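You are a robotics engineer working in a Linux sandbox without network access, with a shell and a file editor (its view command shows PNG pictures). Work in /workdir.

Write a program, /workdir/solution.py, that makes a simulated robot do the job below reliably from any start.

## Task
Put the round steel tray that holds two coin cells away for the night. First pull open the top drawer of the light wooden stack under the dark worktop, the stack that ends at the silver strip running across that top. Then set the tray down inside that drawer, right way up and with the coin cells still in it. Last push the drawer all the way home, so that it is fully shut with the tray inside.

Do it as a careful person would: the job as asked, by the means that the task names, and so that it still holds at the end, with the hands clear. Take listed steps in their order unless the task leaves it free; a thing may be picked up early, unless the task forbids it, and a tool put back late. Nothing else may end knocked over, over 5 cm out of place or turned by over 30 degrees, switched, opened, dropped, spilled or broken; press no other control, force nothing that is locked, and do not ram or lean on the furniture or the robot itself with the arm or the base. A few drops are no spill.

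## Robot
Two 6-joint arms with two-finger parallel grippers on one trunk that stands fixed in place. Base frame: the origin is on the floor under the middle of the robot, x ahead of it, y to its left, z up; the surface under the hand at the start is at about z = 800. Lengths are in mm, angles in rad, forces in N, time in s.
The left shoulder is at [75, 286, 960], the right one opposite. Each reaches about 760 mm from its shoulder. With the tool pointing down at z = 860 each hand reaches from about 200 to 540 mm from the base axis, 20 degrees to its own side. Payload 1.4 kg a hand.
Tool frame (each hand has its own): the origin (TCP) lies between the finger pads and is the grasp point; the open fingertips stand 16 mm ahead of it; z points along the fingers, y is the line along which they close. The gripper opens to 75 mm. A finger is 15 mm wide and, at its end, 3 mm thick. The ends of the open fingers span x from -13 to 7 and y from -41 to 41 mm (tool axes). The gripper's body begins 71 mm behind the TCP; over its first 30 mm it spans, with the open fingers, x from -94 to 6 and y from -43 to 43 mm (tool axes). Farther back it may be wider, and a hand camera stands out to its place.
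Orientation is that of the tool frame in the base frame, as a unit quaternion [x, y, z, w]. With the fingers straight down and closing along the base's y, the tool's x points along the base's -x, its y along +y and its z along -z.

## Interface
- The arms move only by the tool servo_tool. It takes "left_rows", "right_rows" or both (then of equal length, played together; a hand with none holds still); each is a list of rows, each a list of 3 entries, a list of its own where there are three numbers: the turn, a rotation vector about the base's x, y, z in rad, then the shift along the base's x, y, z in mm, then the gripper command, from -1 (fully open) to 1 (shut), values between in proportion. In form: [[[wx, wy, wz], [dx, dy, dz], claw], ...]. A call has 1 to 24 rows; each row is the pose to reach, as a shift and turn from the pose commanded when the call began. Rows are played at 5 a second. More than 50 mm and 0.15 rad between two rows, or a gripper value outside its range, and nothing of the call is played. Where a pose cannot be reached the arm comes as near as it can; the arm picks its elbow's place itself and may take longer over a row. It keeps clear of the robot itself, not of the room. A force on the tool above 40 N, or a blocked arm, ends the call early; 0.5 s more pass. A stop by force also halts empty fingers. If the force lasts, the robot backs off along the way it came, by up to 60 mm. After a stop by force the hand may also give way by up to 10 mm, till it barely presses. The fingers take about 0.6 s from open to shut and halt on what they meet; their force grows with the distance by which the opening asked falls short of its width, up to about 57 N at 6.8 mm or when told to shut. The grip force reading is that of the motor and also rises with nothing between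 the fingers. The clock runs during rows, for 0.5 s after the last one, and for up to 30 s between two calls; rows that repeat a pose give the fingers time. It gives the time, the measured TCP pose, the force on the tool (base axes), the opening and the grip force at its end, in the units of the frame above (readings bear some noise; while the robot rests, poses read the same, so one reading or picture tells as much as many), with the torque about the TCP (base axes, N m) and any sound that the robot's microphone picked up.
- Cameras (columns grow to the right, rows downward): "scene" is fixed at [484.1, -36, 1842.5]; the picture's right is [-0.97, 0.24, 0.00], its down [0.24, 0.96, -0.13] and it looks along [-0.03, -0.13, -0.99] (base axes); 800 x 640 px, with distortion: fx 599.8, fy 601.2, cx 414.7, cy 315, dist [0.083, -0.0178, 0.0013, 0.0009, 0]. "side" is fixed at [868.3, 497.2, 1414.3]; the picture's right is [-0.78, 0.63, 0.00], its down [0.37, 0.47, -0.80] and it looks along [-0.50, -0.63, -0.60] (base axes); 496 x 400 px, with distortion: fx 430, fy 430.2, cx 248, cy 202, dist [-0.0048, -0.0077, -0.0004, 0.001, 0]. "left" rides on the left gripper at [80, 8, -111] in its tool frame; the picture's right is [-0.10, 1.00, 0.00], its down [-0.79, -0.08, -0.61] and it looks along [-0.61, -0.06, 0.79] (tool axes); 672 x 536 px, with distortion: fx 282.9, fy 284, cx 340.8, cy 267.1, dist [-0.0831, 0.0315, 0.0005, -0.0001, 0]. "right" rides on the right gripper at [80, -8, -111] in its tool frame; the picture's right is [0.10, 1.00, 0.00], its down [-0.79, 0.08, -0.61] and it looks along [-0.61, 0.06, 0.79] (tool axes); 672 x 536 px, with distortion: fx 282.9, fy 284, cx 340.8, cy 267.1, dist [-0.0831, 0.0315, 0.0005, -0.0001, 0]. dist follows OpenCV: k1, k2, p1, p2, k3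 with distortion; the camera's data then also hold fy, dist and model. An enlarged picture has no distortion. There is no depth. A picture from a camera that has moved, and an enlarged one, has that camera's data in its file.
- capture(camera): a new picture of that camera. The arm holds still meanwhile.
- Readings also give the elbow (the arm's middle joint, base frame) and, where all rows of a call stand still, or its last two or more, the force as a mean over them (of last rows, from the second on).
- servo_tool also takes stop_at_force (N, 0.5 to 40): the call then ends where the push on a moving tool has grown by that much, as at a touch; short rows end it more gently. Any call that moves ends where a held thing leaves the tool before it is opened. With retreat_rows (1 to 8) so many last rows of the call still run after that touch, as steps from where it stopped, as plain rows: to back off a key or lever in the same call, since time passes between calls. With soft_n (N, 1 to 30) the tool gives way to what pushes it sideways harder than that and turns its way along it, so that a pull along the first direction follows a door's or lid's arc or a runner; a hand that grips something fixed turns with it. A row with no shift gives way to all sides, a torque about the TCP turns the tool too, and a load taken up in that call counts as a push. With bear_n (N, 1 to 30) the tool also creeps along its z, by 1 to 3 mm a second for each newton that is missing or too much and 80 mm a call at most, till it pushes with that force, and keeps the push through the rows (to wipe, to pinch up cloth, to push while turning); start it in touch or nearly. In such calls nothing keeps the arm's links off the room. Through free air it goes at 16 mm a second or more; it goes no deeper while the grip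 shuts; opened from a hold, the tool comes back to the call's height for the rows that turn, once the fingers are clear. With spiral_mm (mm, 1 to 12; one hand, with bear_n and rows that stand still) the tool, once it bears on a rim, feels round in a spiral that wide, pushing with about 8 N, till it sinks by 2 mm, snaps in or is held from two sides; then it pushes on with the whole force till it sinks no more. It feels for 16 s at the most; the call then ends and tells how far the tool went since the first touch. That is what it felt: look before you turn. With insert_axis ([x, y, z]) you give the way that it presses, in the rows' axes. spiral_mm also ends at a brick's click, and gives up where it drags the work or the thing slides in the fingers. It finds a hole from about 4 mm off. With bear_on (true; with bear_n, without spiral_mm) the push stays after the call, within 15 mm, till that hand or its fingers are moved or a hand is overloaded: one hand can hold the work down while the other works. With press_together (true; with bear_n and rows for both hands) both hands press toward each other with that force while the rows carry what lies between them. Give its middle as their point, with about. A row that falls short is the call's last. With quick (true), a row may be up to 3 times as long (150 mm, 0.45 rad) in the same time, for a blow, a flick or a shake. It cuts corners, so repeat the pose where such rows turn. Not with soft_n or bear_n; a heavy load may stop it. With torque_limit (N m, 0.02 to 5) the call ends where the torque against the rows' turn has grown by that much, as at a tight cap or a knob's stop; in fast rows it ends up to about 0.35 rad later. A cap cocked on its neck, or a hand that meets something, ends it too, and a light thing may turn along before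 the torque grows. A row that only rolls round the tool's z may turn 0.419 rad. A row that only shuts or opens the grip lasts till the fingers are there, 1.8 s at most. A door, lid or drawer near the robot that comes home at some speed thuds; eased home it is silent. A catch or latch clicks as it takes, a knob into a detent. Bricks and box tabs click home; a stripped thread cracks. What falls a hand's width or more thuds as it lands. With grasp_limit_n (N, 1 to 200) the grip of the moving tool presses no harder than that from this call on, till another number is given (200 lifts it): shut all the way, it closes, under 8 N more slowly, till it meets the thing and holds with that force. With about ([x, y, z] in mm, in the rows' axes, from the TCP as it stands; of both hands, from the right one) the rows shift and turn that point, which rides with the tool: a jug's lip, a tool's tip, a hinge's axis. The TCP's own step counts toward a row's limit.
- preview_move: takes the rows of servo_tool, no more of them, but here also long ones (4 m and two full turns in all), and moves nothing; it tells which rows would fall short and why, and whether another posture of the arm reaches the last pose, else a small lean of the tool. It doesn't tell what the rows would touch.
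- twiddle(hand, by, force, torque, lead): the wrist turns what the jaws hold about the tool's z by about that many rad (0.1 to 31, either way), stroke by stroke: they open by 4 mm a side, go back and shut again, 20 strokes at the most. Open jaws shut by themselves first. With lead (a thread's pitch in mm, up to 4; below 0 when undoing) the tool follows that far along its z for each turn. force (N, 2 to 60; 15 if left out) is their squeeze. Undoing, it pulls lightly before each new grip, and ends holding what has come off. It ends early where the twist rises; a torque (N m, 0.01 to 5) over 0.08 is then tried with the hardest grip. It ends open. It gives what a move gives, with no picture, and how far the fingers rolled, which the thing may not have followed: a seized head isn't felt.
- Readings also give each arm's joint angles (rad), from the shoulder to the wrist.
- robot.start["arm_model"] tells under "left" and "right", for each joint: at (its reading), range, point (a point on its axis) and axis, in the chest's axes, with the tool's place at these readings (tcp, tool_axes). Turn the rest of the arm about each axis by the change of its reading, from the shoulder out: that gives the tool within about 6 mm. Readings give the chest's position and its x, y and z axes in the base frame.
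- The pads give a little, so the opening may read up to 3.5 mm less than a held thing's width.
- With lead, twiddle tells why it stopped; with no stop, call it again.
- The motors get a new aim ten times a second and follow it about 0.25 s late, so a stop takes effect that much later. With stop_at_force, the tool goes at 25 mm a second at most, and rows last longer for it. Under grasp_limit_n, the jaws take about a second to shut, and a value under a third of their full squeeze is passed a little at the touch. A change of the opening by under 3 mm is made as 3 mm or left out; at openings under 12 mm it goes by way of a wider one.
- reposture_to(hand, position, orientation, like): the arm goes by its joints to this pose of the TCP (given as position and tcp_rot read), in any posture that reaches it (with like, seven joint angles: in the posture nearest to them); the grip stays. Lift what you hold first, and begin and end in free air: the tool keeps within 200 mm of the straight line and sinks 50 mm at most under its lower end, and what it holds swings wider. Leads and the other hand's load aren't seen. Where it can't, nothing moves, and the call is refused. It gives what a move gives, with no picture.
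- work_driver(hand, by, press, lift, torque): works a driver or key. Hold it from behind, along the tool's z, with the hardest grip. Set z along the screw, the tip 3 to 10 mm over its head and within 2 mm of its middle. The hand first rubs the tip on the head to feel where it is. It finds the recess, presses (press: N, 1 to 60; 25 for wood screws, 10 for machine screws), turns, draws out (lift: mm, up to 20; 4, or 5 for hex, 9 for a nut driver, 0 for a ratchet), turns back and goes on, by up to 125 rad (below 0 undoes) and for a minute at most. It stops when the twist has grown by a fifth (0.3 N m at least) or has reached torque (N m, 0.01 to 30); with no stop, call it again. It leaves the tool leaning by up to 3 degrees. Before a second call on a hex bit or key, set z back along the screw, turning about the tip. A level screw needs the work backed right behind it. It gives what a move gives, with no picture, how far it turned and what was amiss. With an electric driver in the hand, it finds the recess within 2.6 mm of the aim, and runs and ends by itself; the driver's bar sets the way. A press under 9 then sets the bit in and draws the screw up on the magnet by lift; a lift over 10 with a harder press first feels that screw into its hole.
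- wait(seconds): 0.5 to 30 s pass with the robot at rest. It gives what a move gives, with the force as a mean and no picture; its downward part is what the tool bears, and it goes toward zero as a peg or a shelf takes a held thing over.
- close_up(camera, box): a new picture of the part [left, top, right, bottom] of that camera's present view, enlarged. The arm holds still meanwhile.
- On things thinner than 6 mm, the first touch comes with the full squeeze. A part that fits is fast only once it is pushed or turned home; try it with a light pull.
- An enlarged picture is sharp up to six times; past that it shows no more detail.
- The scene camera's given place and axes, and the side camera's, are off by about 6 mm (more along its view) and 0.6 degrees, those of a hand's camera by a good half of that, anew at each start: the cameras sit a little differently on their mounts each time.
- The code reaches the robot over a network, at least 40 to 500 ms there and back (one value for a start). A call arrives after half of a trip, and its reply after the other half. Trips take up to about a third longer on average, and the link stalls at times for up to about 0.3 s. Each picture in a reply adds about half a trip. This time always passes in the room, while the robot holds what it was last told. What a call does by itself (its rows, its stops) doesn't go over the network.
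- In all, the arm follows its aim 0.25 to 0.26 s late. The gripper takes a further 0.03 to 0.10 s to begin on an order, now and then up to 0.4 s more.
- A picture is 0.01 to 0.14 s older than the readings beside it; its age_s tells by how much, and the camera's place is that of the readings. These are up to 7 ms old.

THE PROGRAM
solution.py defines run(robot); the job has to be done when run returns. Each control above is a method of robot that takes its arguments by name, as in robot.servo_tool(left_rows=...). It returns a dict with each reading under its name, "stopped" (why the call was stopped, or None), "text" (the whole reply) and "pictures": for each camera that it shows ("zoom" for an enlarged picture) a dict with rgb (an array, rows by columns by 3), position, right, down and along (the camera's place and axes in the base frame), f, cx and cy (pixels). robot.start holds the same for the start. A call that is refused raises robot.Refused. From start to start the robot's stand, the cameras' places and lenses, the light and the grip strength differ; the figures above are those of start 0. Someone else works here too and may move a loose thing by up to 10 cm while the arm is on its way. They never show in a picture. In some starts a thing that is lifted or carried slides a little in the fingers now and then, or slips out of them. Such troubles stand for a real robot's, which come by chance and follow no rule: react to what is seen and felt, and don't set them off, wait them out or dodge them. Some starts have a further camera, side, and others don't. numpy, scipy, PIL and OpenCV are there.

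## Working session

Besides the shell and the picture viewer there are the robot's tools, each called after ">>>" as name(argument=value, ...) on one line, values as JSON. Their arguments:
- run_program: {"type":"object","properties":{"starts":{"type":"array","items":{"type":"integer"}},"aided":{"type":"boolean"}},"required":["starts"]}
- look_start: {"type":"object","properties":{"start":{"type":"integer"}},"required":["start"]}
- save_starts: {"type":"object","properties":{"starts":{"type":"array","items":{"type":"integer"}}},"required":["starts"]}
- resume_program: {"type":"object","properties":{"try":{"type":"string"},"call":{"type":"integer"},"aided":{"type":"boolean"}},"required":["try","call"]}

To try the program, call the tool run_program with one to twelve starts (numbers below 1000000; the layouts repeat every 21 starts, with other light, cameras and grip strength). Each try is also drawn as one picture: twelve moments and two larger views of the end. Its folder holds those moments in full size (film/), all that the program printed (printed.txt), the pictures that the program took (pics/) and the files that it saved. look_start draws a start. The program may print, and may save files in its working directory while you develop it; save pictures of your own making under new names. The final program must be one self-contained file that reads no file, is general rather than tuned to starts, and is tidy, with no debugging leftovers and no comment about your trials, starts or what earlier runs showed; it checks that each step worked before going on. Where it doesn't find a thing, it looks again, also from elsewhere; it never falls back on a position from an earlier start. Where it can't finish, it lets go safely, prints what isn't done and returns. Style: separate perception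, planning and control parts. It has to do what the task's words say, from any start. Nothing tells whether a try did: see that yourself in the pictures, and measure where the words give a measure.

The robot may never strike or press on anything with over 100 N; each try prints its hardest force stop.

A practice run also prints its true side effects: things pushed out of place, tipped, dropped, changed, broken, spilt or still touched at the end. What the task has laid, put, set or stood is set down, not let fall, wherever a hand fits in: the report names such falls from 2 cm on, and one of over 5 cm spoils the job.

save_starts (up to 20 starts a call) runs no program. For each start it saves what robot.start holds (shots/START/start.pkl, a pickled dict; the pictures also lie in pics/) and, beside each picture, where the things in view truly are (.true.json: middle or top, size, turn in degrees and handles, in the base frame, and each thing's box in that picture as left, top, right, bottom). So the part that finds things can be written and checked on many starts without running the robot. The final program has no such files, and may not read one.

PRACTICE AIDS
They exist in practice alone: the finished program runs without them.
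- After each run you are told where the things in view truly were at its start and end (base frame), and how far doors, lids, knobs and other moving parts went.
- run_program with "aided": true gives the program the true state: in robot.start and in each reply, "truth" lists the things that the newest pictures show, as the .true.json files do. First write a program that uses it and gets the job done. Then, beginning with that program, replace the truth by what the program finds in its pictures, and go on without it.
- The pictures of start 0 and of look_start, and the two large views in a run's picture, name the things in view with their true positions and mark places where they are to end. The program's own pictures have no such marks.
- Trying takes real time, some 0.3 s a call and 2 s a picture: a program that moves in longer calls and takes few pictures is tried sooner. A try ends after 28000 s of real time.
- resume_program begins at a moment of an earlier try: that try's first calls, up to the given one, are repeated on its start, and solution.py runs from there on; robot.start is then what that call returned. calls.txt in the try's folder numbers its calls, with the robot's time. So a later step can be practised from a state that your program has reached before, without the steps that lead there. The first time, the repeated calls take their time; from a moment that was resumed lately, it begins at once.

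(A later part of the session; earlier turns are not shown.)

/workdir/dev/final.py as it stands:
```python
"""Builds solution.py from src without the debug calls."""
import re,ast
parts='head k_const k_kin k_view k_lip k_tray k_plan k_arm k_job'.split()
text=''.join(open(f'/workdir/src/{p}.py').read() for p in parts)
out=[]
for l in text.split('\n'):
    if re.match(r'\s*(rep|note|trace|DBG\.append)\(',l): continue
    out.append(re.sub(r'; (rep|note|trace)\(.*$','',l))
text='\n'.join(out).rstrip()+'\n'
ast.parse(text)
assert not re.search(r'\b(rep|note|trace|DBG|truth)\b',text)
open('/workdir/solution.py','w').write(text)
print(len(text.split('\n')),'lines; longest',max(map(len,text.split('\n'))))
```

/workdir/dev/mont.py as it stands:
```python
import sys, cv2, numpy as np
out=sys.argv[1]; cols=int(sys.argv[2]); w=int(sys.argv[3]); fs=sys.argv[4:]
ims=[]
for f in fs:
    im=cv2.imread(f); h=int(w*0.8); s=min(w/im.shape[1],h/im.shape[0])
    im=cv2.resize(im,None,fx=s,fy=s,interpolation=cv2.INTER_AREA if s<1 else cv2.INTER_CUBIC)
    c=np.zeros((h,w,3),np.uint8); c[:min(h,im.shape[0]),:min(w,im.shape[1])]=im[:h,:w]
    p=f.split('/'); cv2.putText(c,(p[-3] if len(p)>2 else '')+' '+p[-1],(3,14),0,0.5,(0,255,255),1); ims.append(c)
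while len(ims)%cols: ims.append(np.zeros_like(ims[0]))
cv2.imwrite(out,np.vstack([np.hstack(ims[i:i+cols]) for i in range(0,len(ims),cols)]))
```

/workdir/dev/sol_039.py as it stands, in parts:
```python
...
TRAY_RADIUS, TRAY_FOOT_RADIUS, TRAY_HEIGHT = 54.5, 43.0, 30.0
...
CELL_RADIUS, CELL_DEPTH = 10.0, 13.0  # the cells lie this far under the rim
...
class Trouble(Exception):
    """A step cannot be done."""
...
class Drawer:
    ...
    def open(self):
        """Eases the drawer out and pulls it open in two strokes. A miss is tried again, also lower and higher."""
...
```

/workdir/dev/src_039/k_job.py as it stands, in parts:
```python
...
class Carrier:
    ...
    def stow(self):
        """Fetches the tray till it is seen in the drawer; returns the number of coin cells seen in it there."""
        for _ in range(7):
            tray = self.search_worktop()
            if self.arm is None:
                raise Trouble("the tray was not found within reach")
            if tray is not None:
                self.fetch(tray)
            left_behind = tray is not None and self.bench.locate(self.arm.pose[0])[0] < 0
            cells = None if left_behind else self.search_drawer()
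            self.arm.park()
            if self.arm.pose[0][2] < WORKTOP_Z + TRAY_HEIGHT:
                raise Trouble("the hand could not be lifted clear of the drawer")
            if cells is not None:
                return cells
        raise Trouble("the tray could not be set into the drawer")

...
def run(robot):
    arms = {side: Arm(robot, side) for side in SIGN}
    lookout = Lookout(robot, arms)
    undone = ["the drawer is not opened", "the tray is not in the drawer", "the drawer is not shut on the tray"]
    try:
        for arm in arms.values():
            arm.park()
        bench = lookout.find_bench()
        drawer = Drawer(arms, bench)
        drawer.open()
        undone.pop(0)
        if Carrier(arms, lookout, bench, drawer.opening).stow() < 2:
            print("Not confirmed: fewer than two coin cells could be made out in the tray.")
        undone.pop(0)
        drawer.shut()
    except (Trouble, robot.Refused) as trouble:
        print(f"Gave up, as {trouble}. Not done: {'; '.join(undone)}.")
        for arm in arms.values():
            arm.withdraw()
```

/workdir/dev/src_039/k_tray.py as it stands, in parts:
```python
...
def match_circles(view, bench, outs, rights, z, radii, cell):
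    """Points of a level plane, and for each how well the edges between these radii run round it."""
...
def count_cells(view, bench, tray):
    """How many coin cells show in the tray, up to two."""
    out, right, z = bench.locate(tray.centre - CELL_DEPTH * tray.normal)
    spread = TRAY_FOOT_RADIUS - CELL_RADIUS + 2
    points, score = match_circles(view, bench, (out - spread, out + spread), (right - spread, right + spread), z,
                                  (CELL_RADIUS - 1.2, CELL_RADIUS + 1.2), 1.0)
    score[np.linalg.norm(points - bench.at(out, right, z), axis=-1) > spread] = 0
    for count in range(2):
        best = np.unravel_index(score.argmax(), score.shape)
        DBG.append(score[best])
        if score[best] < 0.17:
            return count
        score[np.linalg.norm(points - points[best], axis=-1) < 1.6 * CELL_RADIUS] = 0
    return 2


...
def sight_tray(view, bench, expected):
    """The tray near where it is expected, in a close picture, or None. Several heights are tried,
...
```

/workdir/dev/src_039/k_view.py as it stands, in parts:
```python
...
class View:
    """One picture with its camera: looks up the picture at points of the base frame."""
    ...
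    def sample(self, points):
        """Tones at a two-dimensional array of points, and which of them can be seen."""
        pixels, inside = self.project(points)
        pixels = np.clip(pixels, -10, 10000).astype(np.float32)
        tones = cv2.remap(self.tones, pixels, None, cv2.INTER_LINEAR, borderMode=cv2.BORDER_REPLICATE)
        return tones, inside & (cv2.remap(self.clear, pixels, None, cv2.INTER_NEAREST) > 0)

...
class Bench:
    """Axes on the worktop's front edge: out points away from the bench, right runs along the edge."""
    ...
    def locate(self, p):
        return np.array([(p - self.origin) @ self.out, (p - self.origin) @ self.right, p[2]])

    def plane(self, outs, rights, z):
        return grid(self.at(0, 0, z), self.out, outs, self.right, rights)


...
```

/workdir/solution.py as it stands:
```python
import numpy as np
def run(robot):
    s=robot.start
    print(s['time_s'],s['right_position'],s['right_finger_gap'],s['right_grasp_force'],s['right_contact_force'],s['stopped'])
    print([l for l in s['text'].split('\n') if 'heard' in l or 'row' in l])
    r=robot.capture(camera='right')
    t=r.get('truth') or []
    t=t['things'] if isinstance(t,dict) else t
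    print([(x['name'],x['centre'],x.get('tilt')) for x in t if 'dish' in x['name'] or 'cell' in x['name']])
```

>>> resume_program(try="039_start64208", call=95, aided=true)

```text
start 64208: the program ran to its end; ended at 119 s after 1 calls; force stops 0; side effects: coin cell tipped; coin cell was pushed out of place; coin cell was pushed out of place; screw dish was dropped, not set down; picture: runs/041_start64208/film.png
truly, at the start (base frame, mm): left top drawer middle [651.0, -225.0, 635.0], slid to 0.0 (shut 0.0, open 360.0); steel parts dish middle [672.0, -177.0, 815.0], turned -135.0 degrees; cooling fan middle [335.0, -791.0, 814.0], turned to -0.0 degrees (shut 0.0, open 360.0); usb board middle [480.0, -727.0, 803.0], turned 84.0 degrees; clock battery middle [434.0, -806.0, 819.0], turned -130.0 degrees; clock battery lead middle [425.0, -835.0, 818.0]; opened laptop middle [288.0, -897.0, 814.0], turned -130.0 degrees
truly, at the end (base frame, mm): left top drawer middle [408.0, 19.0, 635.0], slid to 344.3 (shut 0.0, open 360.0); steel parts dish middle [466.0, -140.0, 605.0], turned 28.0 degrees; left top drawer top [451.0, -24.0, 590.0], turned -135.0 degrees; plug charger middle [499.0, -50.0, 602.0], turned -100.0 degrees; usb stick middle [550.0, -95.0, 594.0], turned -135.0 degrees; computer mouse middle [381.0, -166.0, 609.0], turned -130.0 degrees; coin cell middle [445.0, 70.0, 592.0], turned 94.0 degrees; 2 GB memory module middle [585.0, 11.0, 591.0], turned -135.0 degrees; used 256 GB drive middle [521.0, 75.0, 593.0], turned -139.0 degrees; 4 GB memory module middle [617.0, -21.0, 591.0], turned -135.0 degrees; 4 GB memory module middle [649.0, -52.0, 591.0], turned -135.0 degrees; coin cell middle [673.0, -68.0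, 592.0], turned -171.0 degrees; used 240 GB drive middle [451.0, 146.0, 593.0], turned -132.0 degrees; nylon spudger middle [761.0, -309.0, 802.0], turned -134.0 degrees; dust brush middle [785.0, -325.0, 808.0], turned -131.0 degrees
truly, parts that move: left top drawer slides from 0 (shut) to 360 (open) mm: 0 at the start, 0 to 344.3 on the way, 344.3 at the end; cooling fan turns from 0 (shut) to 360 (open) degrees: -0 at the start, -0 to -0 on the way, -0 at the end
118.8 [467.6, -76.6, 876.7] 0.0 41.2 [0.0, 0.3, -0.6] stopped in row 12 (right hand): the held thing left the tool; the commanded pose is now the measured one
['heard: thud, thud, thud', 'stopped in row 12 (right hand): the held thing left the tool; the commanded pose is now the measured one']
[('steel parts dish', [466.0, -140.0, 605.0], 0), ('coin cell', [445.0, 70.0, 592.0], 0), ('coin cell', [673.0, -68.0, 592.0], 180)]
```

```bash
cd /workdir; cp dev/sol_039.py solution.py; d=runs/039_start999331; python3 - <<'E'
import glob
from PIL import Image, ImageDraw
fs=sorted(glob.glob('/workdir/runs/039_start999331/pics/*_left.png'))[1:]
print([f[-12:] for f in fs])
W=Image.new('RGB',(1600,800))
for i,f in enumerate(fs[-8:]):
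    im=Image.open(f).convert('RGB').crop((100,30,480,410)).resize((400,400),Image.LANCZOS)
    ImageDraw.Draw(im).text((4,4),f[-12:],fill='red'); W.paste(im,(400*(i%4),400*(i//4)))
W.save('/tmp/m.png')
E
for d in runs/038_start* runs/039_start*; do echo -n "${d#runs/}:$(ls $d/pics/*_scene.png | wc -l)/$(ls $d/pics/*_left.png $d/pics/*_right.png | wc -l) "; done
```

```text
['105_left.png', '107_left.png', '110_left.png', '128_left.png', '132_left.png', '134_left.png', '168_left.png', '170_left.png']
038_start52:4/8 038_start53:4/8 038_start54:4/8 038_start55:4/8 038_start56:4/8 038_start57:4/8 038_start58:4/8 038_start59:4/8 038_start60:4/8 038_start61:4/8 038_start62:4/8 038_start63:4/8 039_start100003:4/8 039_start1008:4/8 039_start15013:4/8 039_start2311:4/8 039_start271828:4/8 039_start31416:4/8 039_start404040:4/8 039_start555557:4/8 039_start64208:10/52 039_start730021:4/8 039_start7777:4/8 039_start999331:5/12 
```

View /tmp/m.png

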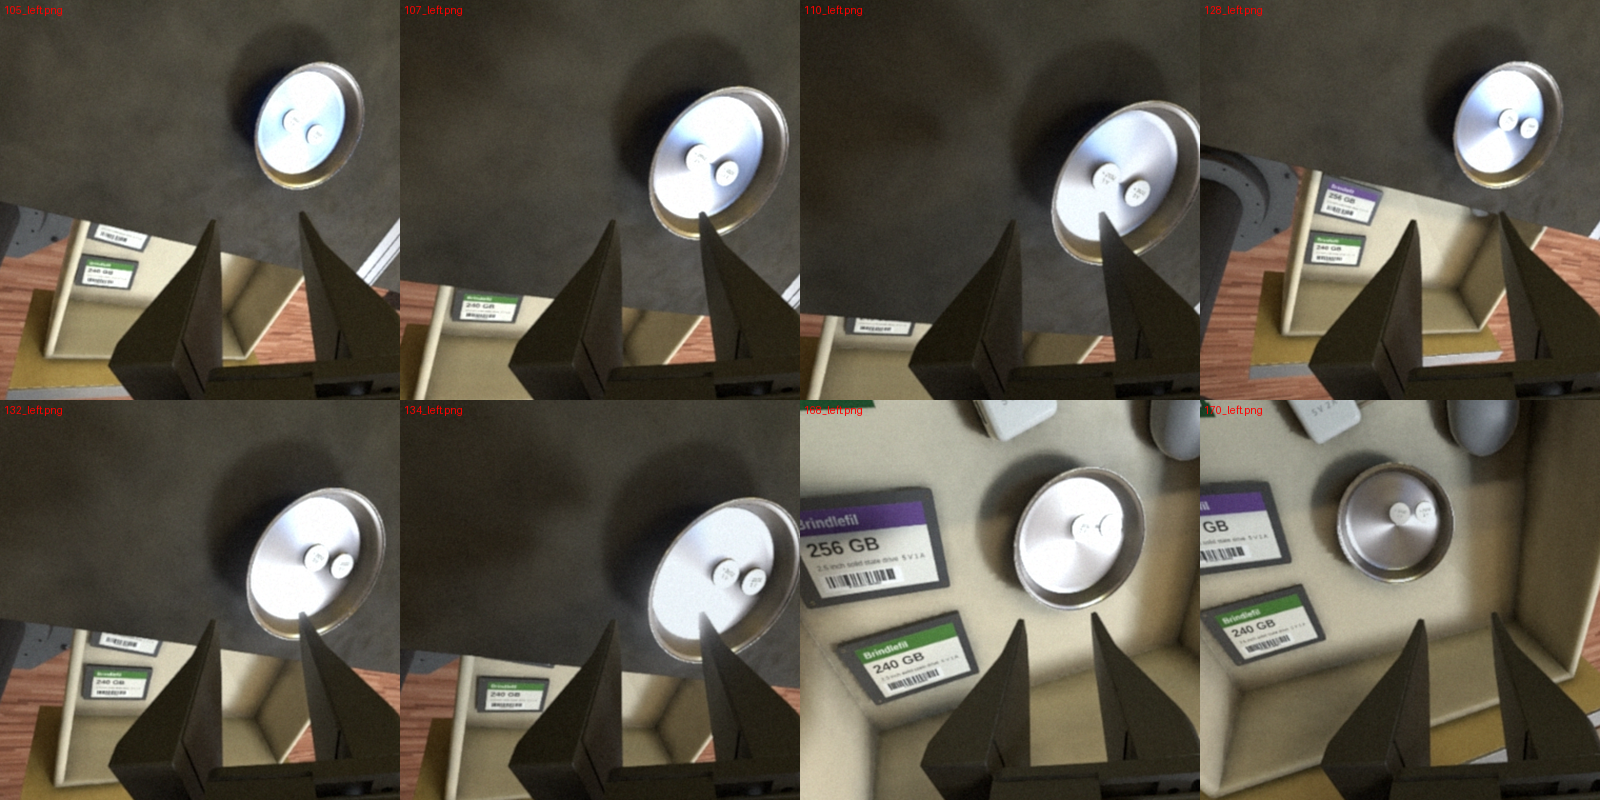

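```bash
cd /workdir; cat > dev/t_cnt.py <<'E'
import sys,glob,json,numpy as np
sys.path.insert(0,'/workdir/dev'); import sol_039 as S
from PIL import Image
def load(f):
    p=json.load(open(f[:-4]+'.json')); p['rgb']=np.array(Image.open(f).convert('RGB')); return p
def scores(view,bench,tray,extra,depth):
    out,right,z=bench.locate(tray.centre-depth*tray.normal); spread=33+extra
    pts,sc=S.match_circles(view,bench,(out-spread,out+spread),(right-spread,right+spread),z,(8.8,11.2),1.0)
    sc[np.linalg.norm(pts-bench.at(out,right,z),axis=-1)>spread]=0; r=[]
    for k in range(3):
        b=np.unravel_index(sc.argmax(),sc.shape); r.append((float(sc[b]),float(np.linalg.norm(pts[b]-bench.at(out,right,z))))); sc[np.linalg.norm(pts-pts[b],axis=-1)<16]=0
    return r
rows=[]
for d in sorted(glob.glob('/workdir/runs/03[489]_start*')):
    if '64208' in d: continue
    for f in sorted(glob.glob(d+'/pics/*_left.png')+glob.glob(d+'/pics/*_right.png')):
        p=load(f)
        if p['position'][2]>900 or p['along'][2]>-0.6 or f.split('/')[-1].startswith('000'): continue
        v=S.View(p); bench=S.Bench([0,0,0],[-1,0,0])
        c=np.array(p['position']); a=np.array(p['along']); hit=c+a*(630-c[2])/a[2]
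        t=S.sight_tray(v,bench,S.Tray(hit,S.UP))
        if t is None: print('none',f[14:]); continue
        r=scores(v,bench,t,2,13); r2=scores(v,bench,t,6,13); rows.append([x[0] for x in r+r2])
        if r[1][0]<0.2: print(f[14:],np.round(r,2).tolist(),np.round(r2,2).tolist())
print(len(rows)); print(np.percentile(rows,[0,10,50,90,100],axis=0).round(2))
E
python3 dev/t_cnt.py
```

```text
034_start49/pics/157_left.png [[0.3, 20.25], [0.13, 27.0], [0.11, 34.06]] [[0.3, 20.25], [0.13, 27.0], [0.11, 34.06]]
none 034_start49/pics/160_left.png
none 039_start7777/pics/140_left.png
039_start999331/pics/168_left.png [[0.24, 11.4], [0.1, 33.29], [0.09, 33.6]] [[0.24, 11.4], [0.1, 33.29], [0.09, 33.6]]
34
[[0.24 0.1  0.07 0.24 0.1  0.07]
 [0.31 0.21 0.08 0.31 0.21 0.08]
 [0.43 0.31 0.23 0.43 0.31 0.23]
 [0.49 0.37 0.27 0.49 0.37 0.27]
 [0.5  0.38 0.3  0.5  0.38 0.3 ]]
```

```bash
cd /workdir; cat > dev/t_cnt2.py <<'E'
import sys,glob,json,pickle,os,numpy as np,cv2
sys.path.insert(0,'/workdir/dev'); import sol_039 as S
from PIL import Image
def load(f):
    p=json.load(open(f[:-4]+'.json')); p['rgb']=np.array(Image.open(f).convert('RGB')); return p
bench=S.Bench([0,0,0],[-1,0,0])
if not os.path.exists('/tmp/cells.pkl'):
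    L=[]
    for d in sorted(glob.glob('/workdir/runs/03[1-9]_start*')):
        if '64208' in d: continue
        for f in sorted(glob.glob(d+'/pics/*_left.png')+glob.glob(d+'/pics/*_right.png')):
            p=load(f)
            if p['position'][2]>920 or p['along'][2]>-0.6 or f.split('/')[-1].startswith('000'): continue
            v=S.View(p); c=np.array(p['position']); a=np.array(p['along']); hit=c+a*(630-c[2])/a[2]
            for dh in ([0,0,0],[60,0,0],[0,60,0],[0,-60,0]):
                t=S.sight_tray(v,bench,S.Tray(hit+dh,S.UP))
                if t is not None: L.append((f,t.centre,t.normal)); break
    pickle.dump(L,open('/tmp/cells.pkl','wb'))
L=pickle.load(open('/tmp/cells.pkl','rb')); V=[(f,S.View(load(f)),S.Tray(c,n)) for f,c,n in L]
def peaks(view,tray,k,ka,eps,spread=37):
    out,right,z=bench.locate(tray.centre-13*tray.normal); reach=17
    pts=bench.plane(np.arange(-spread-reach,spread+reach+1.)+out,np.arange(-spread-reach,spread+reach+1.)+right,z)
    tones,seen=view.sample(pts); tones=cv2.GaussianBlur(tones,(0,0),0.7)
    slope=(cv2.Sobel(tones,-1,1,0)+1j*cv2.Sobel(tones,-1,0,1))/8
    e=(slope**2).sum(-1)/((np.abs(slope)**2).sum(-1)+eps**2)
    o=np.arange(-reach,reach+1.); sp=o[None]+1j*o[:,None]
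    def ring(a,b): m=(abs(sp)>=a)&(abs(sp)<=b); return m/m.sum()
    g=lambda im,kk: cv2.filter2D(im.astype(np.float32),-1,kk.astype(np.float32))
    r=ring(8.8,11.2); rad=r*np.exp(2j*np.angle(sp))
    sc=g(e.real,rad.real)+g(e.imag,rad.imag)-ka*g(abs(e),ring(13.2,16))-k*np.hypot(g(e.real,r),g(e.imag,r))
    sc[np.linalg.norm(pts-bench.at(out,right,z),axis=-1)>spread]=-1; R=[]
    for i in range(3):
        b=np.unravel_index(sc.argmax(),sc.shape); R.append(float(sc[b])); sc[np.linalg.norm(pts-pts[b],axis=-1)<16]=-1
    return R
print(len(V))
for k,ka,eps in [(0,.5,.04),(.5,.5,.04),(1,.5,.04),(1,0,.04),(.7,0,.02),(1,0,.02),(1,.25,.02),(1,0,.01),(1,0,.015)]:
    R=np.array([peaks(v,t,k,ka,eps) for f,v,t in V])
    print(k,ka,eps,'2nd',np.percentile(R[:,1],[0,3,10,50]).round(2),'3rd',np.percentile(R[:,2],[50,90,97,100]).round(2),[R[i,1].round(2).item() for i,x in enumerate(V) if '999331' in x[0]])
E
python3 dev/t_cnt2.py
```

```text
65
0 0.5 0.04 2nd [0.06 0.1  0.17 0.28] 3rd [0.21 0.26 0.28 0.3 ] [0.1, 0.09]
0.5 0.5 0.04 2nd [-0.    0.03  0.11  0.21] 3rd [0.14 0.22 0.23 0.26] [0.02, 0.03]
1 0.5 0.04 2nd [-0.    0.01  0.06  0.17] 3rd [0.08 0.18 0.18 0.25] [0.01, 0.0]
1 0 0.04 2nd [0.   0.13 0.2  0.39] 3rd [0.23 0.37 0.45 0.53] [0.13, 0.34]
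0.7 0 0.02 2nd [0.03 0.24 0.26 0.57] 3rd [0.36 0.53 0.56 0.58] [0.23, 0.45]
1 0 0.02 2nd [0.   0.22 0.24 0.53] 3rd [0.31 0.49 0.55 0.56] [0.21, 0.43]
1 0.25 0.02 2nd [0.   0.14 0.16 0.37] 3rd [0.18 0.33 0.38 0.41] [0.15, 0.21]
1 0 0.01 2nd [0.01 0.27 0.31 0.59] 3rd [0.37 0.55 0.58 0.64] [0.26, 0.47]
1 0 0.015 2nd [0.   0.24 0.26 0.55] 3rd [0.34 0.52 0.56 0.61] [0.22, 0.45]
```

```bash
cd /workdir; cat > dev/t_cnt3.py <<'E'
exec(open('/workdir/dev/t_cnt2.py').read().split("def peaks")[0])
tiles=[]
for f,v,t in V[::7][:8]+[x for x in V if '999331' in x[0]]:
    out,right,z=bench.locate(t.centre-13*t.normal)
    pts,sc=S.match_circles(v,bench,(out-55,out+55),(right-55,right+55),z,(8.8,11.2),1.0)
    g=v.sample(pts)[0][...,0]; g=(g-g.min())/(g.max()-g.min())*255
    im=cv2.cvtColor(cv2.resize(g.astype(np.uint8),(275,275)),cv2.COLOR_GRAY2BGR)
    sc[np.linalg.norm(pts-bench.at(out,right,z),axis=-1)>35]=0
    for i,c in enumerate([(0,255,0),(0,255,255),(0,0,255)]):
        b=np.unravel_index(sc.argmax(),sc.shape); cv2.circle(im,(int(b[1]*2.5),int(b[0]*2.5)),25,c,1); sc[np.linalg.norm(pts-pts[b],axis=-1)<16]=0
    tiles.append(im)
cv2.imwrite('/tmp/m.png',np.vstack([np.hstack(tiles[:5]),np.hstack(tiles[5:10])]))
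E
python3 dev/t_cnt3.py
```

```text
(no output)
```

View /tmp/m.png

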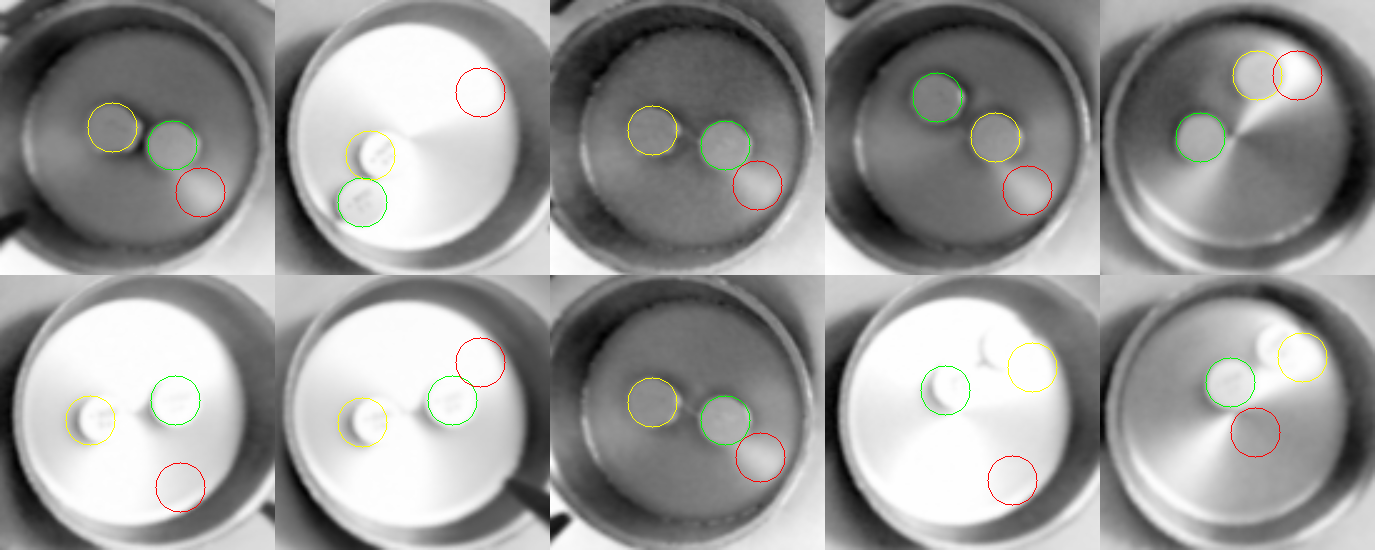

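```bash
cd /workdir; cat > dev/t_cnt4.py <<'E'
exec(open('/workdir/dev/t_cnt2.py').read().split("def peaks")[0])
ang=np.linspace(0,2*np.pi,24,endpoint=False)
def peaks(view,tray,sig,eps,q,spread):
    out,right,z=bench.locate(tray.centre-13*tray.normal); reach=14
    st=np.arange(-spread-reach,spread+reach+1.)
    pts=bench.plane(st+out,st+right,z)
    tones=view.sample(pts)[0]
    fine=np.linalg.norm(tones-cv2.GaussianBlur(tones,(0,0),sig),axis=-1)
    fine=cv2.dilate(fine,np.ones((3,3)))
    fine=fine/(fine+eps)
    rings=np.stack([np.roll(fine,(int(round(10*np.sin(a))),int(round(10*np.cos(a)))),(0,1)) for a in ang])
    sc=np.percentile(rings,q,axis=0) if q else rings.mean(0)
    sc[np.linalg.norm(pts-bench.at(out,right,z),axis=-1)>spread]=-1; R=[]
    for i in range(3):
        b=np.unravel_index(sc.argmax(),sc.shape); R.append(float(sc[b])); sc[np.linalg.norm(pts-pts[b],axis=-1)<16]=-1
    return R
for a in [(1.5,.03,0,30),(1.5,.03,25,30),(1.5,.03,10,30),(2.5,.03,25,30),(1,.02,25,30)]:
    R=np.array([peaks(v,t,*a) for f,v,t in V])
    print(a,'2nd',np.percentile(R[:,1],[0,3,10,50]).round(2),'3rd',np.percentile(R[:,2],[50,90,97,100]).round(2))
def peaks2(view,tray,spread,k):
    out,right,z=bench.locate(tray.centre-13*tray.normal)
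    pts,sc=S.match_circles(view,bench,(out-spread,out+spread),(right-spread,right+spread),z,(8.8,11.2),1.0)
    d=np.linalg.norm(pts-bench.at(out,right,z),axis=-1); sc=sc-k*np.clip(d-22,0,None); sc[d>spread]=-1; R=[]
    for i in range(3):
        b=np.unravel_index(sc.argmax(),sc.shape); R.append(float(sc[b])); sc[np.linalg.norm(pts-pts[b],axis=-1)<19]=-1
    return R
for a in [(35,0),(30,0),(27,0),(35,.012)]:
    R=np.array([peaks2(v,t,*a) for f,v,t in V])
    print(a,'2nd',np.percentile(R[:,1],[0,3,10,50]).round(2),'3rd',np.percentile(R[:,2],[50,90,97,100]).round(2))
E
python3 dev/t_cnt4.py
```

```text
(1.5, 0.03, 0, 30) 2nd [0.18 0.44 0.55 0.67] 3rd [0.55 0.64 0.68 0.72]
(1.5, 0.03, 25, 30) 2nd [0.07 0.26 0.43 0.62] 3rd [0.35 0.52 0.57 0.62]
(1.5, 0.03, 10, 30) 2nd [0.06 0.21 0.3  0.48] 3rd [0.29 0.46 0.52 0.55]
(2.5, 0.03, 25, 30) 2nd [0.09 0.37 0.58 0.72] 3rd [0.53 0.63 0.72 0.75]
(1, 0.02, 25, 30) 2nd [0.07 0.25 0.39 0.59] 3rd [0.32 0.51 0.55 0.65]
(35, 0) 2nd [0.04 0.1  0.16 0.28] 3rd [0.2  0.26 0.28 0.3 ]
(30, 0) 2nd [0.   0.05 0.13 0.27] 3rd [0.04 0.1  0.14 0.15]
(27, 0) 2nd [0.   0.02 0.13 0.27] 3rd [0.03 0.09 0.13 0.14]
(35, 0.012) 2nd [0.   0.07 0.13 0.27] 3rd [0.08 0.13 0.14 0.15]
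```

```bash
cd /workdir; python3 - <<'E'
p='src/k_tray.py'; s=open(p).read()
s=s.replace("    spread = TRAY_FOOT_RADIUS - CELL_RADIUS + 2\n","    spread = TRAY_FOOT_RADIUS - CELL_RADIUS - 3  # right at the wall, a highlight looks like a cell\n")
s=s.replace("< 1.6 * CELL_RADIUS] = 0","< 1.9 * CELL_RADIUS] = 0")
open(p,'w').write(s)
p='src/k_job.py'; s=open(p).read()
s=s.replace('''        raise Trouble("the tray could not be set into the drawer")''','''        raise Trouble("the tray was lost from sight" if tray is None else "the tray did not stay in the hand")''')
s=s.replace('''    undone = ["the drawer is not opened", "the tray is not in the drawer", "the drawer is not shut on the tray"]''','''    undone = ["opening the drawer", "setting the tray down in it", "shutting the drawer with the tray inside"]''')
open(p,'w').write(s)
E
python3 dev/final.py; diff dev/sol_039.py solution.py
```

```text
1110 lines; longest 120
372c372
<     spread = TRAY_FOOT_RADIUS - CELL_RADIUS + 2
---
>     spread = TRAY_FOOT_RADIUS - CELL_RADIUS - 3  # right at the wall, a highlight looks like a cell
380c380
<         score[np.linalg.norm(points - points[best], axis=-1) < 1.6 * CELL_RADIUS] = 0
---
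>         score[np.linalg.norm(points - points[best], axis=-1) < 1.9 * CELL_RADIUS] = 0
967c967
<         raise Trouble("the tray could not be set into the drawer")
---
>         raise Trouble("the tray was lost from sight" if tray is None else "the tray did not stay in the hand")
1094c1094
<     undone = ["the drawer is not opened", "the tray is not in the drawer", "the drawer is not shut on the tray"]
---
>     undone = ["opening the drawer", "setting the tray down in it", "shutting the drawer with the tray inside"]
```

>>> run_program(starts=[64,65,66,67,68,69,4242,18181,90210,333333,612345,888001])

```text
start 64: the program ran to its end; ended at 201 s after 154 calls; force stops 0; side effects: none; picture: runs/042_start64/film.png
truly, at the start (base frame, mm): left top drawer middle [720.0, 156.0, 635.0], slid to 0.0 (shut 0.0, open 360.0); steel parts dish middle [672.0, 177.0, 815.0], turned -45.0 degrees; 480 GB drive middle [498.0, 654.0, 805.0], turned -41.0 degrees; 8 GB memory module middle [417.0, 728.0, 803.0], turned -51.0 degrees; far left top drawer middle [390.0, 486.0, 635.0], slid to 0.0 (shut 0.0, open 360.0); antistatic pad middle [523.0, 679.0, 801.0], turned -45.0 degrees; used 120 GB drive middle [587.0, 580.0, 805.0], turned 41.0 degrees; laptop battery pack middle [557.0, 741.0, 811.0], turned -43.0 degrees
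truly, at the end (base frame, mm): left top drawer middle [720.0, 156.0, 635.0], slid to -0.0 (shut 0.0, open 360.0); steel parts dish middle [745.0, 151.0, 605.0], turned -80.0 degrees; 8 GB memory module middle [417.0, 728.0, 803.0], turned -51.0 degrees; 480 GB drive middle [498.0, 654.0, 805.0], turned -41.0 degrees; far left top drawer middle [390.0, 486.0, 635.0], slid to 0.0 (shut 0.0, open 360.0); antistatic pad middle [523.0, 679.0, 801.0], turned -45.0 degrees; used 120 GB drive middle [587.0, 580.0, 805.0], turned 41.0 degrees
truly, parts that move: left top drawer slides from 0 (shut) to 360 (open) mm: 0 at the start, 0 to 338 on the way, -0 at the end; far left top drawer slides from 0 (shut) to 360 (open) mm: 0 at the start, 0 to 0 on the way, 0 at the end; left second drawer slides from 0 (shut) to 360 (open) mm: 0 at the start, 0 to 0 on the way, 0 at the end

start 65: the program ran to its end; ended at 198 s after 152 calls; force stops 0; side effects: none; picture: runs/042_start65/film.png
truly, at the start (base frame, mm): left top drawer middle [651.0, -225.0, 635.0], slid to 0.0 (shut 0.0, open 360.0); steel parts dish middle [672.0, -177.0, 815.0], turned -135.0 degrees; cooling fan middle [335.0, -791.0, 814.0], turned to -0.0 degrees (shut 0.0, open 360.0); usb board middle [480.0, -727.0, 803.0], turned 84.0 degrees; clock battery middle [434.0, -806.0, 819.0], turned -130.0 degrees; clock battery lead middle [425.0, -835.0, 818.0]; opened laptop middle [288.0, -897.0, 814.0], turned -130.0 degrees
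truly, at the end (base frame, mm): left top drawer middle [651.0, -225.0, 635.0], slid to -0.0 (shut 0.0, open 360.0); steel parts dish middle [655.0, -236.0, 605.0], turned -103.0 degrees; cooling fan middle [335.0, -791.0, 814.0], turned to -0.0 degrees (shut 0.0, open 360.0); usb board middle [480.0, -727.0, 803.0], turned 84.0 degrees; opened laptop middle [288.0, -897.0, 814.0], turned -130.0 degrees
truly, parts that move: left top drawer slides from 0 (shut) to 360 (open) mm: 0 at the start, 0 to 342.8 on the way, -0 at the end; cooling fan turns from 0 (shut) to 360 (open) degrees: -0 at the start, -0 to -0 on the way, -0 at the end; far left top drawer slides from 0 (shut) to 360 (open) mm: 0 at the start, 0 to 0 on the way, 0 at the end; left second drawer slides from 0 (shut) to 360 (open) mm: 0 at the start, 0 to 0 on the way, 0 at the end; old laptop lid turns from 0 (shut) to 130 (open) degrees: -0 at the start, -0 to -0 on the way, -0 at the end

start 66: the program ran to its end; ended at 256 s after 155 calls; force stops 0; side effects: none; picture: runs/042_start66/film.png
truly, at the start (base frame, mm): left top drawer middle [687.0, -260.0, 635.0], slid to 0.0 (shut 0.0, open 360.0); steel parts dish middle [707.0, -212.0, 815.0], turned -135.0 degrees; cooling fan middle [370.0, -826.0, 814.0], turned to -0.0 degrees (shut 0.0, open 360.0); usb board middle [515.0, -762.0, 803.0], turned 84.0 degrees; clock battery middle [469.0, -841.0, 819.0], turned -130.0 degrees
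truly, at the end (base frame, mm): left top drawer middle [687.0, -260.0, 635.0], slid to -0.0 (shut 0.0, open 360.0); steel parts dish middle [677.0, -262.0, 605.0], turned -96.0 degrees; cooling fan middle [370.0, -826.0, 814.0], turned to -0.0 degrees (shut 0.0, open 360.0); usb board middle [515.0, -762.0, 803.0], turned 84.0 degrees
truly, parts that move: left top drawer slides from 0 (shut) to 360 (open) mm: 0 at the start, 0 to 343.3 on the way, -0 at the end; cooling fan turns from 0 (shut) to 360 (open) degrees: -0 at the start, -0 to -0 on the way, -0 at the end; far left top drawer slides from 0 (shut) to 360 (open) mm: 0 at the start, 0 to 0 on the way, 0 at the end; left second drawer slides from 0 (shut) to 360 (open) mm: 0 at the start, 0 to 0 on the way, 0 at the end; old laptop lid turns from 0 (shut) to 130 (open) degrees: -0 at the start, -0 to -0 on the way, -0 at the end

start 67: the program ran to its end; ended at 237 s after 149 calls; force stops 0; side effects: none; picture: runs/042_start67/film.png
truly, at the start (base frame, mm): left top drawer middle [720.0, 156.0, 635.0], slid to 0.0 (shut 0.0, open 360.0); steel parts dish middle [672.0, 177.0, 815.0], turned -45.0 degrees; 480 GB drive middle [499.0, 654.0, 805.0], turned -41.0 degrees; 8 GB memory module middle [417.0, 728.0, 803.0], turned -51.0 degrees; far left top drawer middle [391.0, 485.0, 635.0], slid to 0.0 (shut 0.0, open 360.0); antistatic pad middle [523.0, 679.0, 801.0], turned -45.0 degrees; used 120 GB drive middle [587.0, 580.0, 805.0], turned 41.0 degrees; laptop battery pack middle [557.0, 741.0, 811.0], turned -43.0 degrees
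truly, at the end (base frame, mm): left top drawer middle [720.0, 156.0, 635.0], slid to -0.0 (shut 0.0, open 360.0); steel parts dish middle [736.0, 174.0, 605.0], turned -76.0 degrees; 8 GB memory module middle [417.0, 728.0, 803.0], turned -51.0 degrees; 480 GB drive middle [499.0, 654.0, 805.0], turned -41.0 degrees; far left top drawer middle [391.0, 485.0, 635.0], slid to 0.0 (shut 0.0, open 360.0); antistatic pad middle [523.0, 679.0, 801.0], turned -45.0 degrees; used 120 GB drive middle [587.0, 580.0, 805.0], turned 41.0 degrees
truly, parts that move: left top drawer slides from 0 (shut) to 360 (open) mm: 0 at the start, 0 to 341.9 on the way, -0 at the end; far left top drawer slides from 0 (shut) to 360 (open) mm: 0 at the start, 0 to 0 on the way, 0 at the end; left second drawer slides from 0 (shut) to 360 (open) mm: 0 at the start, 0 to 0 on the way, 0 at the end

start 68: the program ran to its end; ended at 205 s after 158 calls; force stops 0; side effects: none; picture: runs/042_start68/film.png
truly, at the start (base frame, mm): left top drawer middle [651.0, -225.0, 635.0], slid to 0.0 (shut 0.0, open 360.0); steel parts dish middle [672.0, -177.0, 815.0], turned -135.0 degrees; cooling fan middle [335.0, -791.0, 814.0], turned to -0.0 degrees (shut 0.0, open 360.0); usb board middle [480.0, -727.0, 803.0], turned 84.0 degrees; clock battery middle [434.0, -806.0, 819.0], turned -130.0 degrees; clock battery lead middle [425.0, -835.0, 818.0]; opened laptop middle [288.0, -897.0, 814.0], turned -130.0 degrees
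truly, at the end (base frame, mm): left top drawer middle [651.0, -225.0, 635.0], slid to -0.0 (shut 0.0, open 360.0); steel parts dish middle [644.0, -237.0, 605.0], turned -105.0 degrees; cooling fan middle [335.0, -791.0, 814.0], turned to -0.0 degrees (shut 0.0, open 360.0); usb board middle [480.0, -727.0, 803.0], turned 84.0 degrees; clock battery middle [434.0, -806.0, 819.0], turned -130.0 degrees
truly, parts that move: left top drawer slides from 0 (shut) to 360 (open) mm: 0 at the start, 0 to 347 on the way, -0 at the end; cooling fan turns from 0 (shut) to 360 (open) degrees: -0 at the start, -0 to -0 on the way, -0 at the end; far left top drawer slides from 0 (shut) to 360 (open) mm: 0 at the start, 0 to 0 on the way, 0 at the end; left second drawer slides from 0 (shut) to 360 (open) mm: 0 at the start, 0 to 0 on the way, 0 at the end

start 69: the program ran to its end; ended at 243 s after 148 calls; force stops 0; side effects: none; picture: runs/042_start69/film.png
truly, at the start (base frame, mm): left top drawer middle [687.0, -260.0, 635.0], slid to 0.0 (shut 0.0, open 360.0); steel parts dish middle [707.0, -212.0, 815.0], turned -135.0 degrees; cooling fan middle [370.0, -826.0, 814.0], turned to -0.0 degrees (shut 0.0, open 360.0); usb board middle [516.0, -762.0, 803.0], turned 84.0 degrees; clock battery middle [469.0, -841.0, 819.0], turned -130.0 degrees
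truly, at the end (base frame, mm): left top drawer middle [687.0, -260.0, 635.0], slid to -0.0 (shut 0.0, open 360.0); steel parts dish middle [671.0, -254.0, 605.0], turned -99.0 degrees; cooling fan middle [370.0, -826.0, 814.0], turned to -0.0 degrees (shut 0.0, open 360.0); usb board middle [516.0, -762.0, 803.0], turned 84.0 degrees
truly, parts that move: left top drawer slides from 0 (shut) to 360 (open) mm: 0 at the start, 0 to 345.5 on the way, -0 at the end; cooling fan turns from 0 (shut) to 360 (open) degrees: -0 at the start, -0 to -0 on the way, -0 at the end; far left top drawer slides from 0 (shut) to 360 (open) mm: 0 at the start, 0 to 0 on the way, 0 at the end; left second drawer slides from 0 (shut) to 360 (open) mm: 0 at the start, 0 to 0 on the way, 0 at the end

start 4242: the program ran to its end; ended at 203 s after 152 calls; force stops 0; side effects: none; picture: runs/042_start4242/film.png
truly, at the start (base frame, mm): left top drawer middle [687.0, -260.0, 635.0], slid to 0.0 (shut 0.0, open 360.0); steel parts dish middle [707.0, -212.0, 815.0], turned -135.0 degrees; cooling fan middle [370.0, -826.0, 814.0], turned to -0.0 degrees (shut 0.0, open 360.0); usb board middle [516.0, -762.0, 803.0], turned 84.0 degrees
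truly, at the end (base frame, mm): left top drawer middle [687.0, -260.0, 635.0], slid to -0.0 (shut 0.0, open 360.0); steel parts dish middle [682.0, -280.0, 605.0], turned -101.0 degrees; cooling fan middle [370.0, -826.0, 814.0], turned to -0.0 degrees (shut 0.0, open 360.0)
truly, parts that move: left top drawer slides from 0 (shut) to 360 (open) mm: 0 at the start, 0 to 341.2 on the way, -0 at the end; cooling fan turns from 0 (shut) to 360 (open) degrees: -0 at the start, -0 to -0 on the way, -0 at the end; far left top drawer slides from 0 (shut) to 360 (open) mm: 0 at the start, 0 to 0 on the way, 0 at the end; left second drawer slides from 0 (shut) to 360 (open) mm: 0 at the start, 0 to 0 on the way, 0 at the end; old laptop lid turns from 0 (shut) to 130 (open) degrees: -0 at the start, -0 to -0 on the way, -0 at the end

start 18181: the program ran to its end; ended at 201 s after 148 calls; force stops 0; side effects: none; picture: runs/042_start18181/film.png
truly, at the start (base frame, mm): left top drawer middle [720.0, 156.0, 635.0], slid to 0.0 (shut 0.0, open 360.0); steel parts dish middle [672.0, 177.0, 815.0], turned -45.0 degrees; 480 GB drive middle [498.0, 654.0, 805.0], turned -41.0 degrees; 8 GB memory module middle [417.0, 728.0, 803.0], turned -51.0 degrees; far left top drawer middle [390.0, 486.0, 635.0], slid to 0.0 (shut 0.0, open 360.0); antistatic pad middle [523.0, 679.0, 801.0], turned -45.0 degrees; used 120 GB drive middle [587.0, 580.0, 805.0], turned 41.0 degrees; laptop battery pack middle [557.0, 741.0, 811.0], turned -43.0 degrees
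truly, at the end (base frame, mm): left top drawer middle [720.0, 156.0, 635.0], slid to -0.0 (shut 0.0, open 360.0); steel parts dish middle [746.0, 174.0, 605.0], turned -78.0 degrees; 8 GB memory module middle [417.0, 728.0, 803.0], turned -51.0 degrees; 480 GB drive middle [498.0, 654.0, 805.0], turned -41.0 degrees; far left top drawer middle [390.0, 486.0, 635.0], slid to 0.0 (shut 0.0, open 360.0); antistatic pad middle [523.0, 679.0, 801.0], turned -45.0 degrees; used 120 GB drive middle [587.0, 580.0, 805.0], turned 41.0 degrees
truly, parts that move: left top drawer slides from 0 (shut) to 360 (open) mm: 0 at the start, 0 to 342.9 on the way, -0 at the end; far left top drawer slides from 0 (shut) to 360 (open) mm: 0 at the start, 0 to 0 on the way, 0 at the end; left second drawer slides from 0 (shut) to 360 (open) mm: 0 at the start, 0 to 0 on the way, 0 at the end

start 90210: the program ran to its end; ended at 228 s after 153 calls; force stops 0; side effects: none; picture: runs/042_start90210/film.png
truly, at the start (base frame, mm): left top drawer middle [651.0, -225.0, 635.0], slid to 0.0 (shut 0.0, open 360.0); steel parts dish middle [672.0, -177.0, 815.0], turned -135.0 degrees; coin cell middle [661.0, -187.0, 816.0], turned -135.0 degrees; coin cell middle [682.0, -166.0, 816.0], turned -135.0 degrees
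truly, at the end (base frame, mm): left top drawer middle [651.0, -225.0, 635.0], slid to -0.0 (shut 0.0, open 360.0); steel parts dish middle [649.0, -232.0, 605.0], turned -100.0 degrees; cooling fan middle [335.0, -791.0, 814.0], turned to -0.0 degrees (shut 0.0, open 360.0); usb board middle [480.0, -727.0, 803.0], turned 84.0 degrees; clock battery middle [433.0, -806.0, 819.0], turned -130.0 degrees; opened laptop middle [288.0, -897.0, 814.0], turned -130.0 degrees
truly, parts that move: left top drawer slides from 0 (shut) to 360 (open) mm: 0 at the start, 0 to 343.4 on the way, -0 at the end; cooling fan turns from 0 (shut) to 360 (open) degrees: -0 at the start, -0 to -0 on the way, -0 at the end; far left top drawer slides from 0 (shut) to 360 (open) mm: 0 at the start, 0 to 0 on the way, 0 at the end; left second drawer slides from 0 (shut) to 360 (open) mm: 0 at the start, 0 to 0 on the way, 0 at the end; old laptop lid turns from 0 (shut) to 130 (open) degrees: -0 at the start, -0 to -0 on the way, -0 at the end

start 333333: the program ran to its end; ended at 189 s after 143 calls; force stops 0; side effects: none; picture: runs/042_start333333/film.png
truly, at the start (base frame, mm): left top drawer middle [687.0, -260.0, 635.0], slid to 0.0 (shut 0.0, open 360.0); steel parts dish middle [707.0, -212.0, 815.0], turned -135.0 degrees; cooling fan middle [370.0, -826.0, 814.0], turned to -0.0 degrees (shut 0.0, open 360.0); usb board middle [515.0, -762.0, 803.0], turned 84.0 degrees
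truly, at the end (base frame, mm): left top drawer middle [687.0, -260.0, 635.0], slid to -0.0 (shut 0.0, open 360.0); steel parts dish middle [682.0, -288.0, 605.0], turned -106.0 degrees; cooling fan middle [370.0, -826.0, 814.0], turned to -0.0 degrees (shut 0.0, open 360.0)
truly, parts that move: left top drawer slides from 0 (shut) to 360 (open) mm: 0 at the start, 0 to 342.1 on the way, -0 at the end; cooling fan turns from 0 (shut) to 360 (open) degrees: -0 at the start, -0 to -0 on the way, -0 at the end; far left top drawer slides from 0 (shut) to 360 (open) mm: 0 at the start, 0 to 0 on the way, 0 at the end; left second drawer slides from 0 (shut) to 360 (open) mm: 0 at the start, 0 to 0 on the way, 0 at the end; old laptop lid turns from 0 (shut) to 130 (open) degrees: -0 at the start, -0 to -0 on the way, -0 at the end

start 612345: the program ran to its end; ended at 220 s after 152 calls; force stops 0; side effects: none; picture: runs/042_start612345/film.png
truly, at the start (base frame, mm): left top drawer middle [687.0, -260.0, 635.0], slid to 0.0 (shut 0.0, open 360.0); steel parts dish middle [707.0, -212.0, 815.0], turned -135.0 degrees; cooling fan middle [370.0, -826.0, 814.0], turned to -0.0 degrees (shut 0.0, open 360.0); usb board middle [515.0, -762.0, 803.0], turned 84.0 degrees
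truly, at the end (base frame, mm): left top drawer middle [687.0, -260.0, 635.0], slid to -0.0 (shut 0.0, open 360.0); steel parts dish middle [679.0, -277.0, 605.0], turned -103.0 degrees; cooling fan middle [370.0, -826.0, 814.0], turned to -0.0 degrees (shut 0.0, open 360.0); usb board middle [515.0, -762.0, 803.0], turned 84.0 degrees
truly, parts that move: left top drawer slides from 0 (shut) to 360 (open) mm: 0 at the start, 0 to 347.6 on the way, -0 at the end; cooling fan turns from 0 (shut) to 360 (open) degrees: -0 at the start, -0 to -0 on the way, -0 at the end; far left top drawer slides from 0 (shut) to 360 (open) mm: 0 at the start, 0 to 0 on the way, 0 at the end; left second drawer slides from 0 (shut) to 360 (open) mm: 0 at the start, 0 to 0 on the way, 0 at the end; old laptop lid turns from 0 (shut) to 130 (open) degrees: -0 at the start, -0 to -0 on the way, -0 at the end

start 888001: the program ran to its end; ended at 213 s after 148 calls; force stops 0; side effects: none; picture: runs/042_start888001/film.png
truly, at the start (base frame, mm): left top drawer middle [720.0, 156.0, 635.0], slid to 0.0 (shut 0.0, open 360.0); steel parts dish middle [672.0, 177.0, 815.0], turned -45.0 degrees; 480 GB drive middle [499.0, 654.0, 805.0], turned -41.0 degrees; 8 GB memory module middle [417.0, 728.0, 803.0], turned -51.0 degrees; far left top drawer middle [391.0, 485.0, 635.0], slid to 0.0 (shut 0.0, open 360.0); antistatic pad middle [523.0, 679.0, 801.0], turned -45.0 degrees; used 120 GB drive middle [587.0, 580.0, 805.0], turned 41.0 degrees; laptop battery pack middle [557.0, 741.0, 811.0], turned -43.0 degrees
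truly, at the end (base frame, mm): left top drawer middle [720.0, 156.0, 635.0], slid to -0.0 (shut 0.0, open 360.0); steel parts dish middle [748.0, 163.0, 605.0], turned -81.0 degrees; 8 GB memory module middle [417.0, 728.0, 803.0], turned -51.0 degrees; 480 GB drive middle [499.0, 654.0, 805.0], turned -41.0 degrees; far left top drawer middle [391.0, 485.0, 635.0], slid to 0.0 (shut 0.0, open 360.0); antistatic pad middle [523.0, 679.0, 801.0], turned -45.0 degrees; used 120 GB drive middle [587.0, 580.0, 805.0], turned 41.0 degrees
truly, parts that move: left top drawer slides from 0 (shut) to 360 (open) mm: 0 at the start, 0 to 343.4 on the way, -0 at the end; far left top drawer slides from 0 (shut) to 360 (open) mm: 0 at the start, 0 to 0 on the way, 0 at the end; left second drawer slides from 0 (shut) to 360 (open) mm: 0 at the start, 0 to 0 on the way, 0 at the end
```

```bash
cd /workdir; wc -l solution.py; python3 -c "import ast;ast.parse(open('solution.py').read());print('ok')"; grep -n -i -E "truth|open\(|pickle|imwrite|debug" solution.py; ls -d runs/042_*; F=""; G=""; for d in runs/042_start*; do F="$F $(ls $d/pics/*_left.png $d/pics/*_right.png|sort|tail -1)"; G="$G $(ls $d/film/*.png|tail -1)"; echo $d scenes=$(ls $d/pics/*_scene.png | wc -l) printed=$(wc -c < $d/printed.txt); done; python3 dev/mont.py /tmp/m.png 4 400 $F; python3 dev/mont.py /tmp/m2.png 4 320 $G
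```

```text
1109 solution.py
ok
796:    def open(self):
1100:        drawer.open()
runs/042_start18181
runs/042_start333333
runs/042_start4242
runs/042_start612345
runs/042_start64
runs/042_start65
runs/042_start66
runs/042_start67
runs/042_start68
runs/042_start69
runs/042_start888001
runs/042_start90210
runs/042_start18181 scenes=4 printed=0
runs/042_start333333 scenes=4 printed=0
runs/042_start4242 scenes=4 printed=0
runs/042_start612345 scenes=4 printed=0
runs/042_start64 scenes=4 printed=0
runs/042_start65 scenes=4 printed=0
runs/042_start66 scenes=4 printed=0
runs/042_start67 scenes=4 printed=0
runs/042_start68 scenes=4 printed=0
runs/042_start69 scenes=4 printed=0
runs/042_start888001 scenes=4 printed=0
runs/042_start90210 scenes=4 printed=0
```

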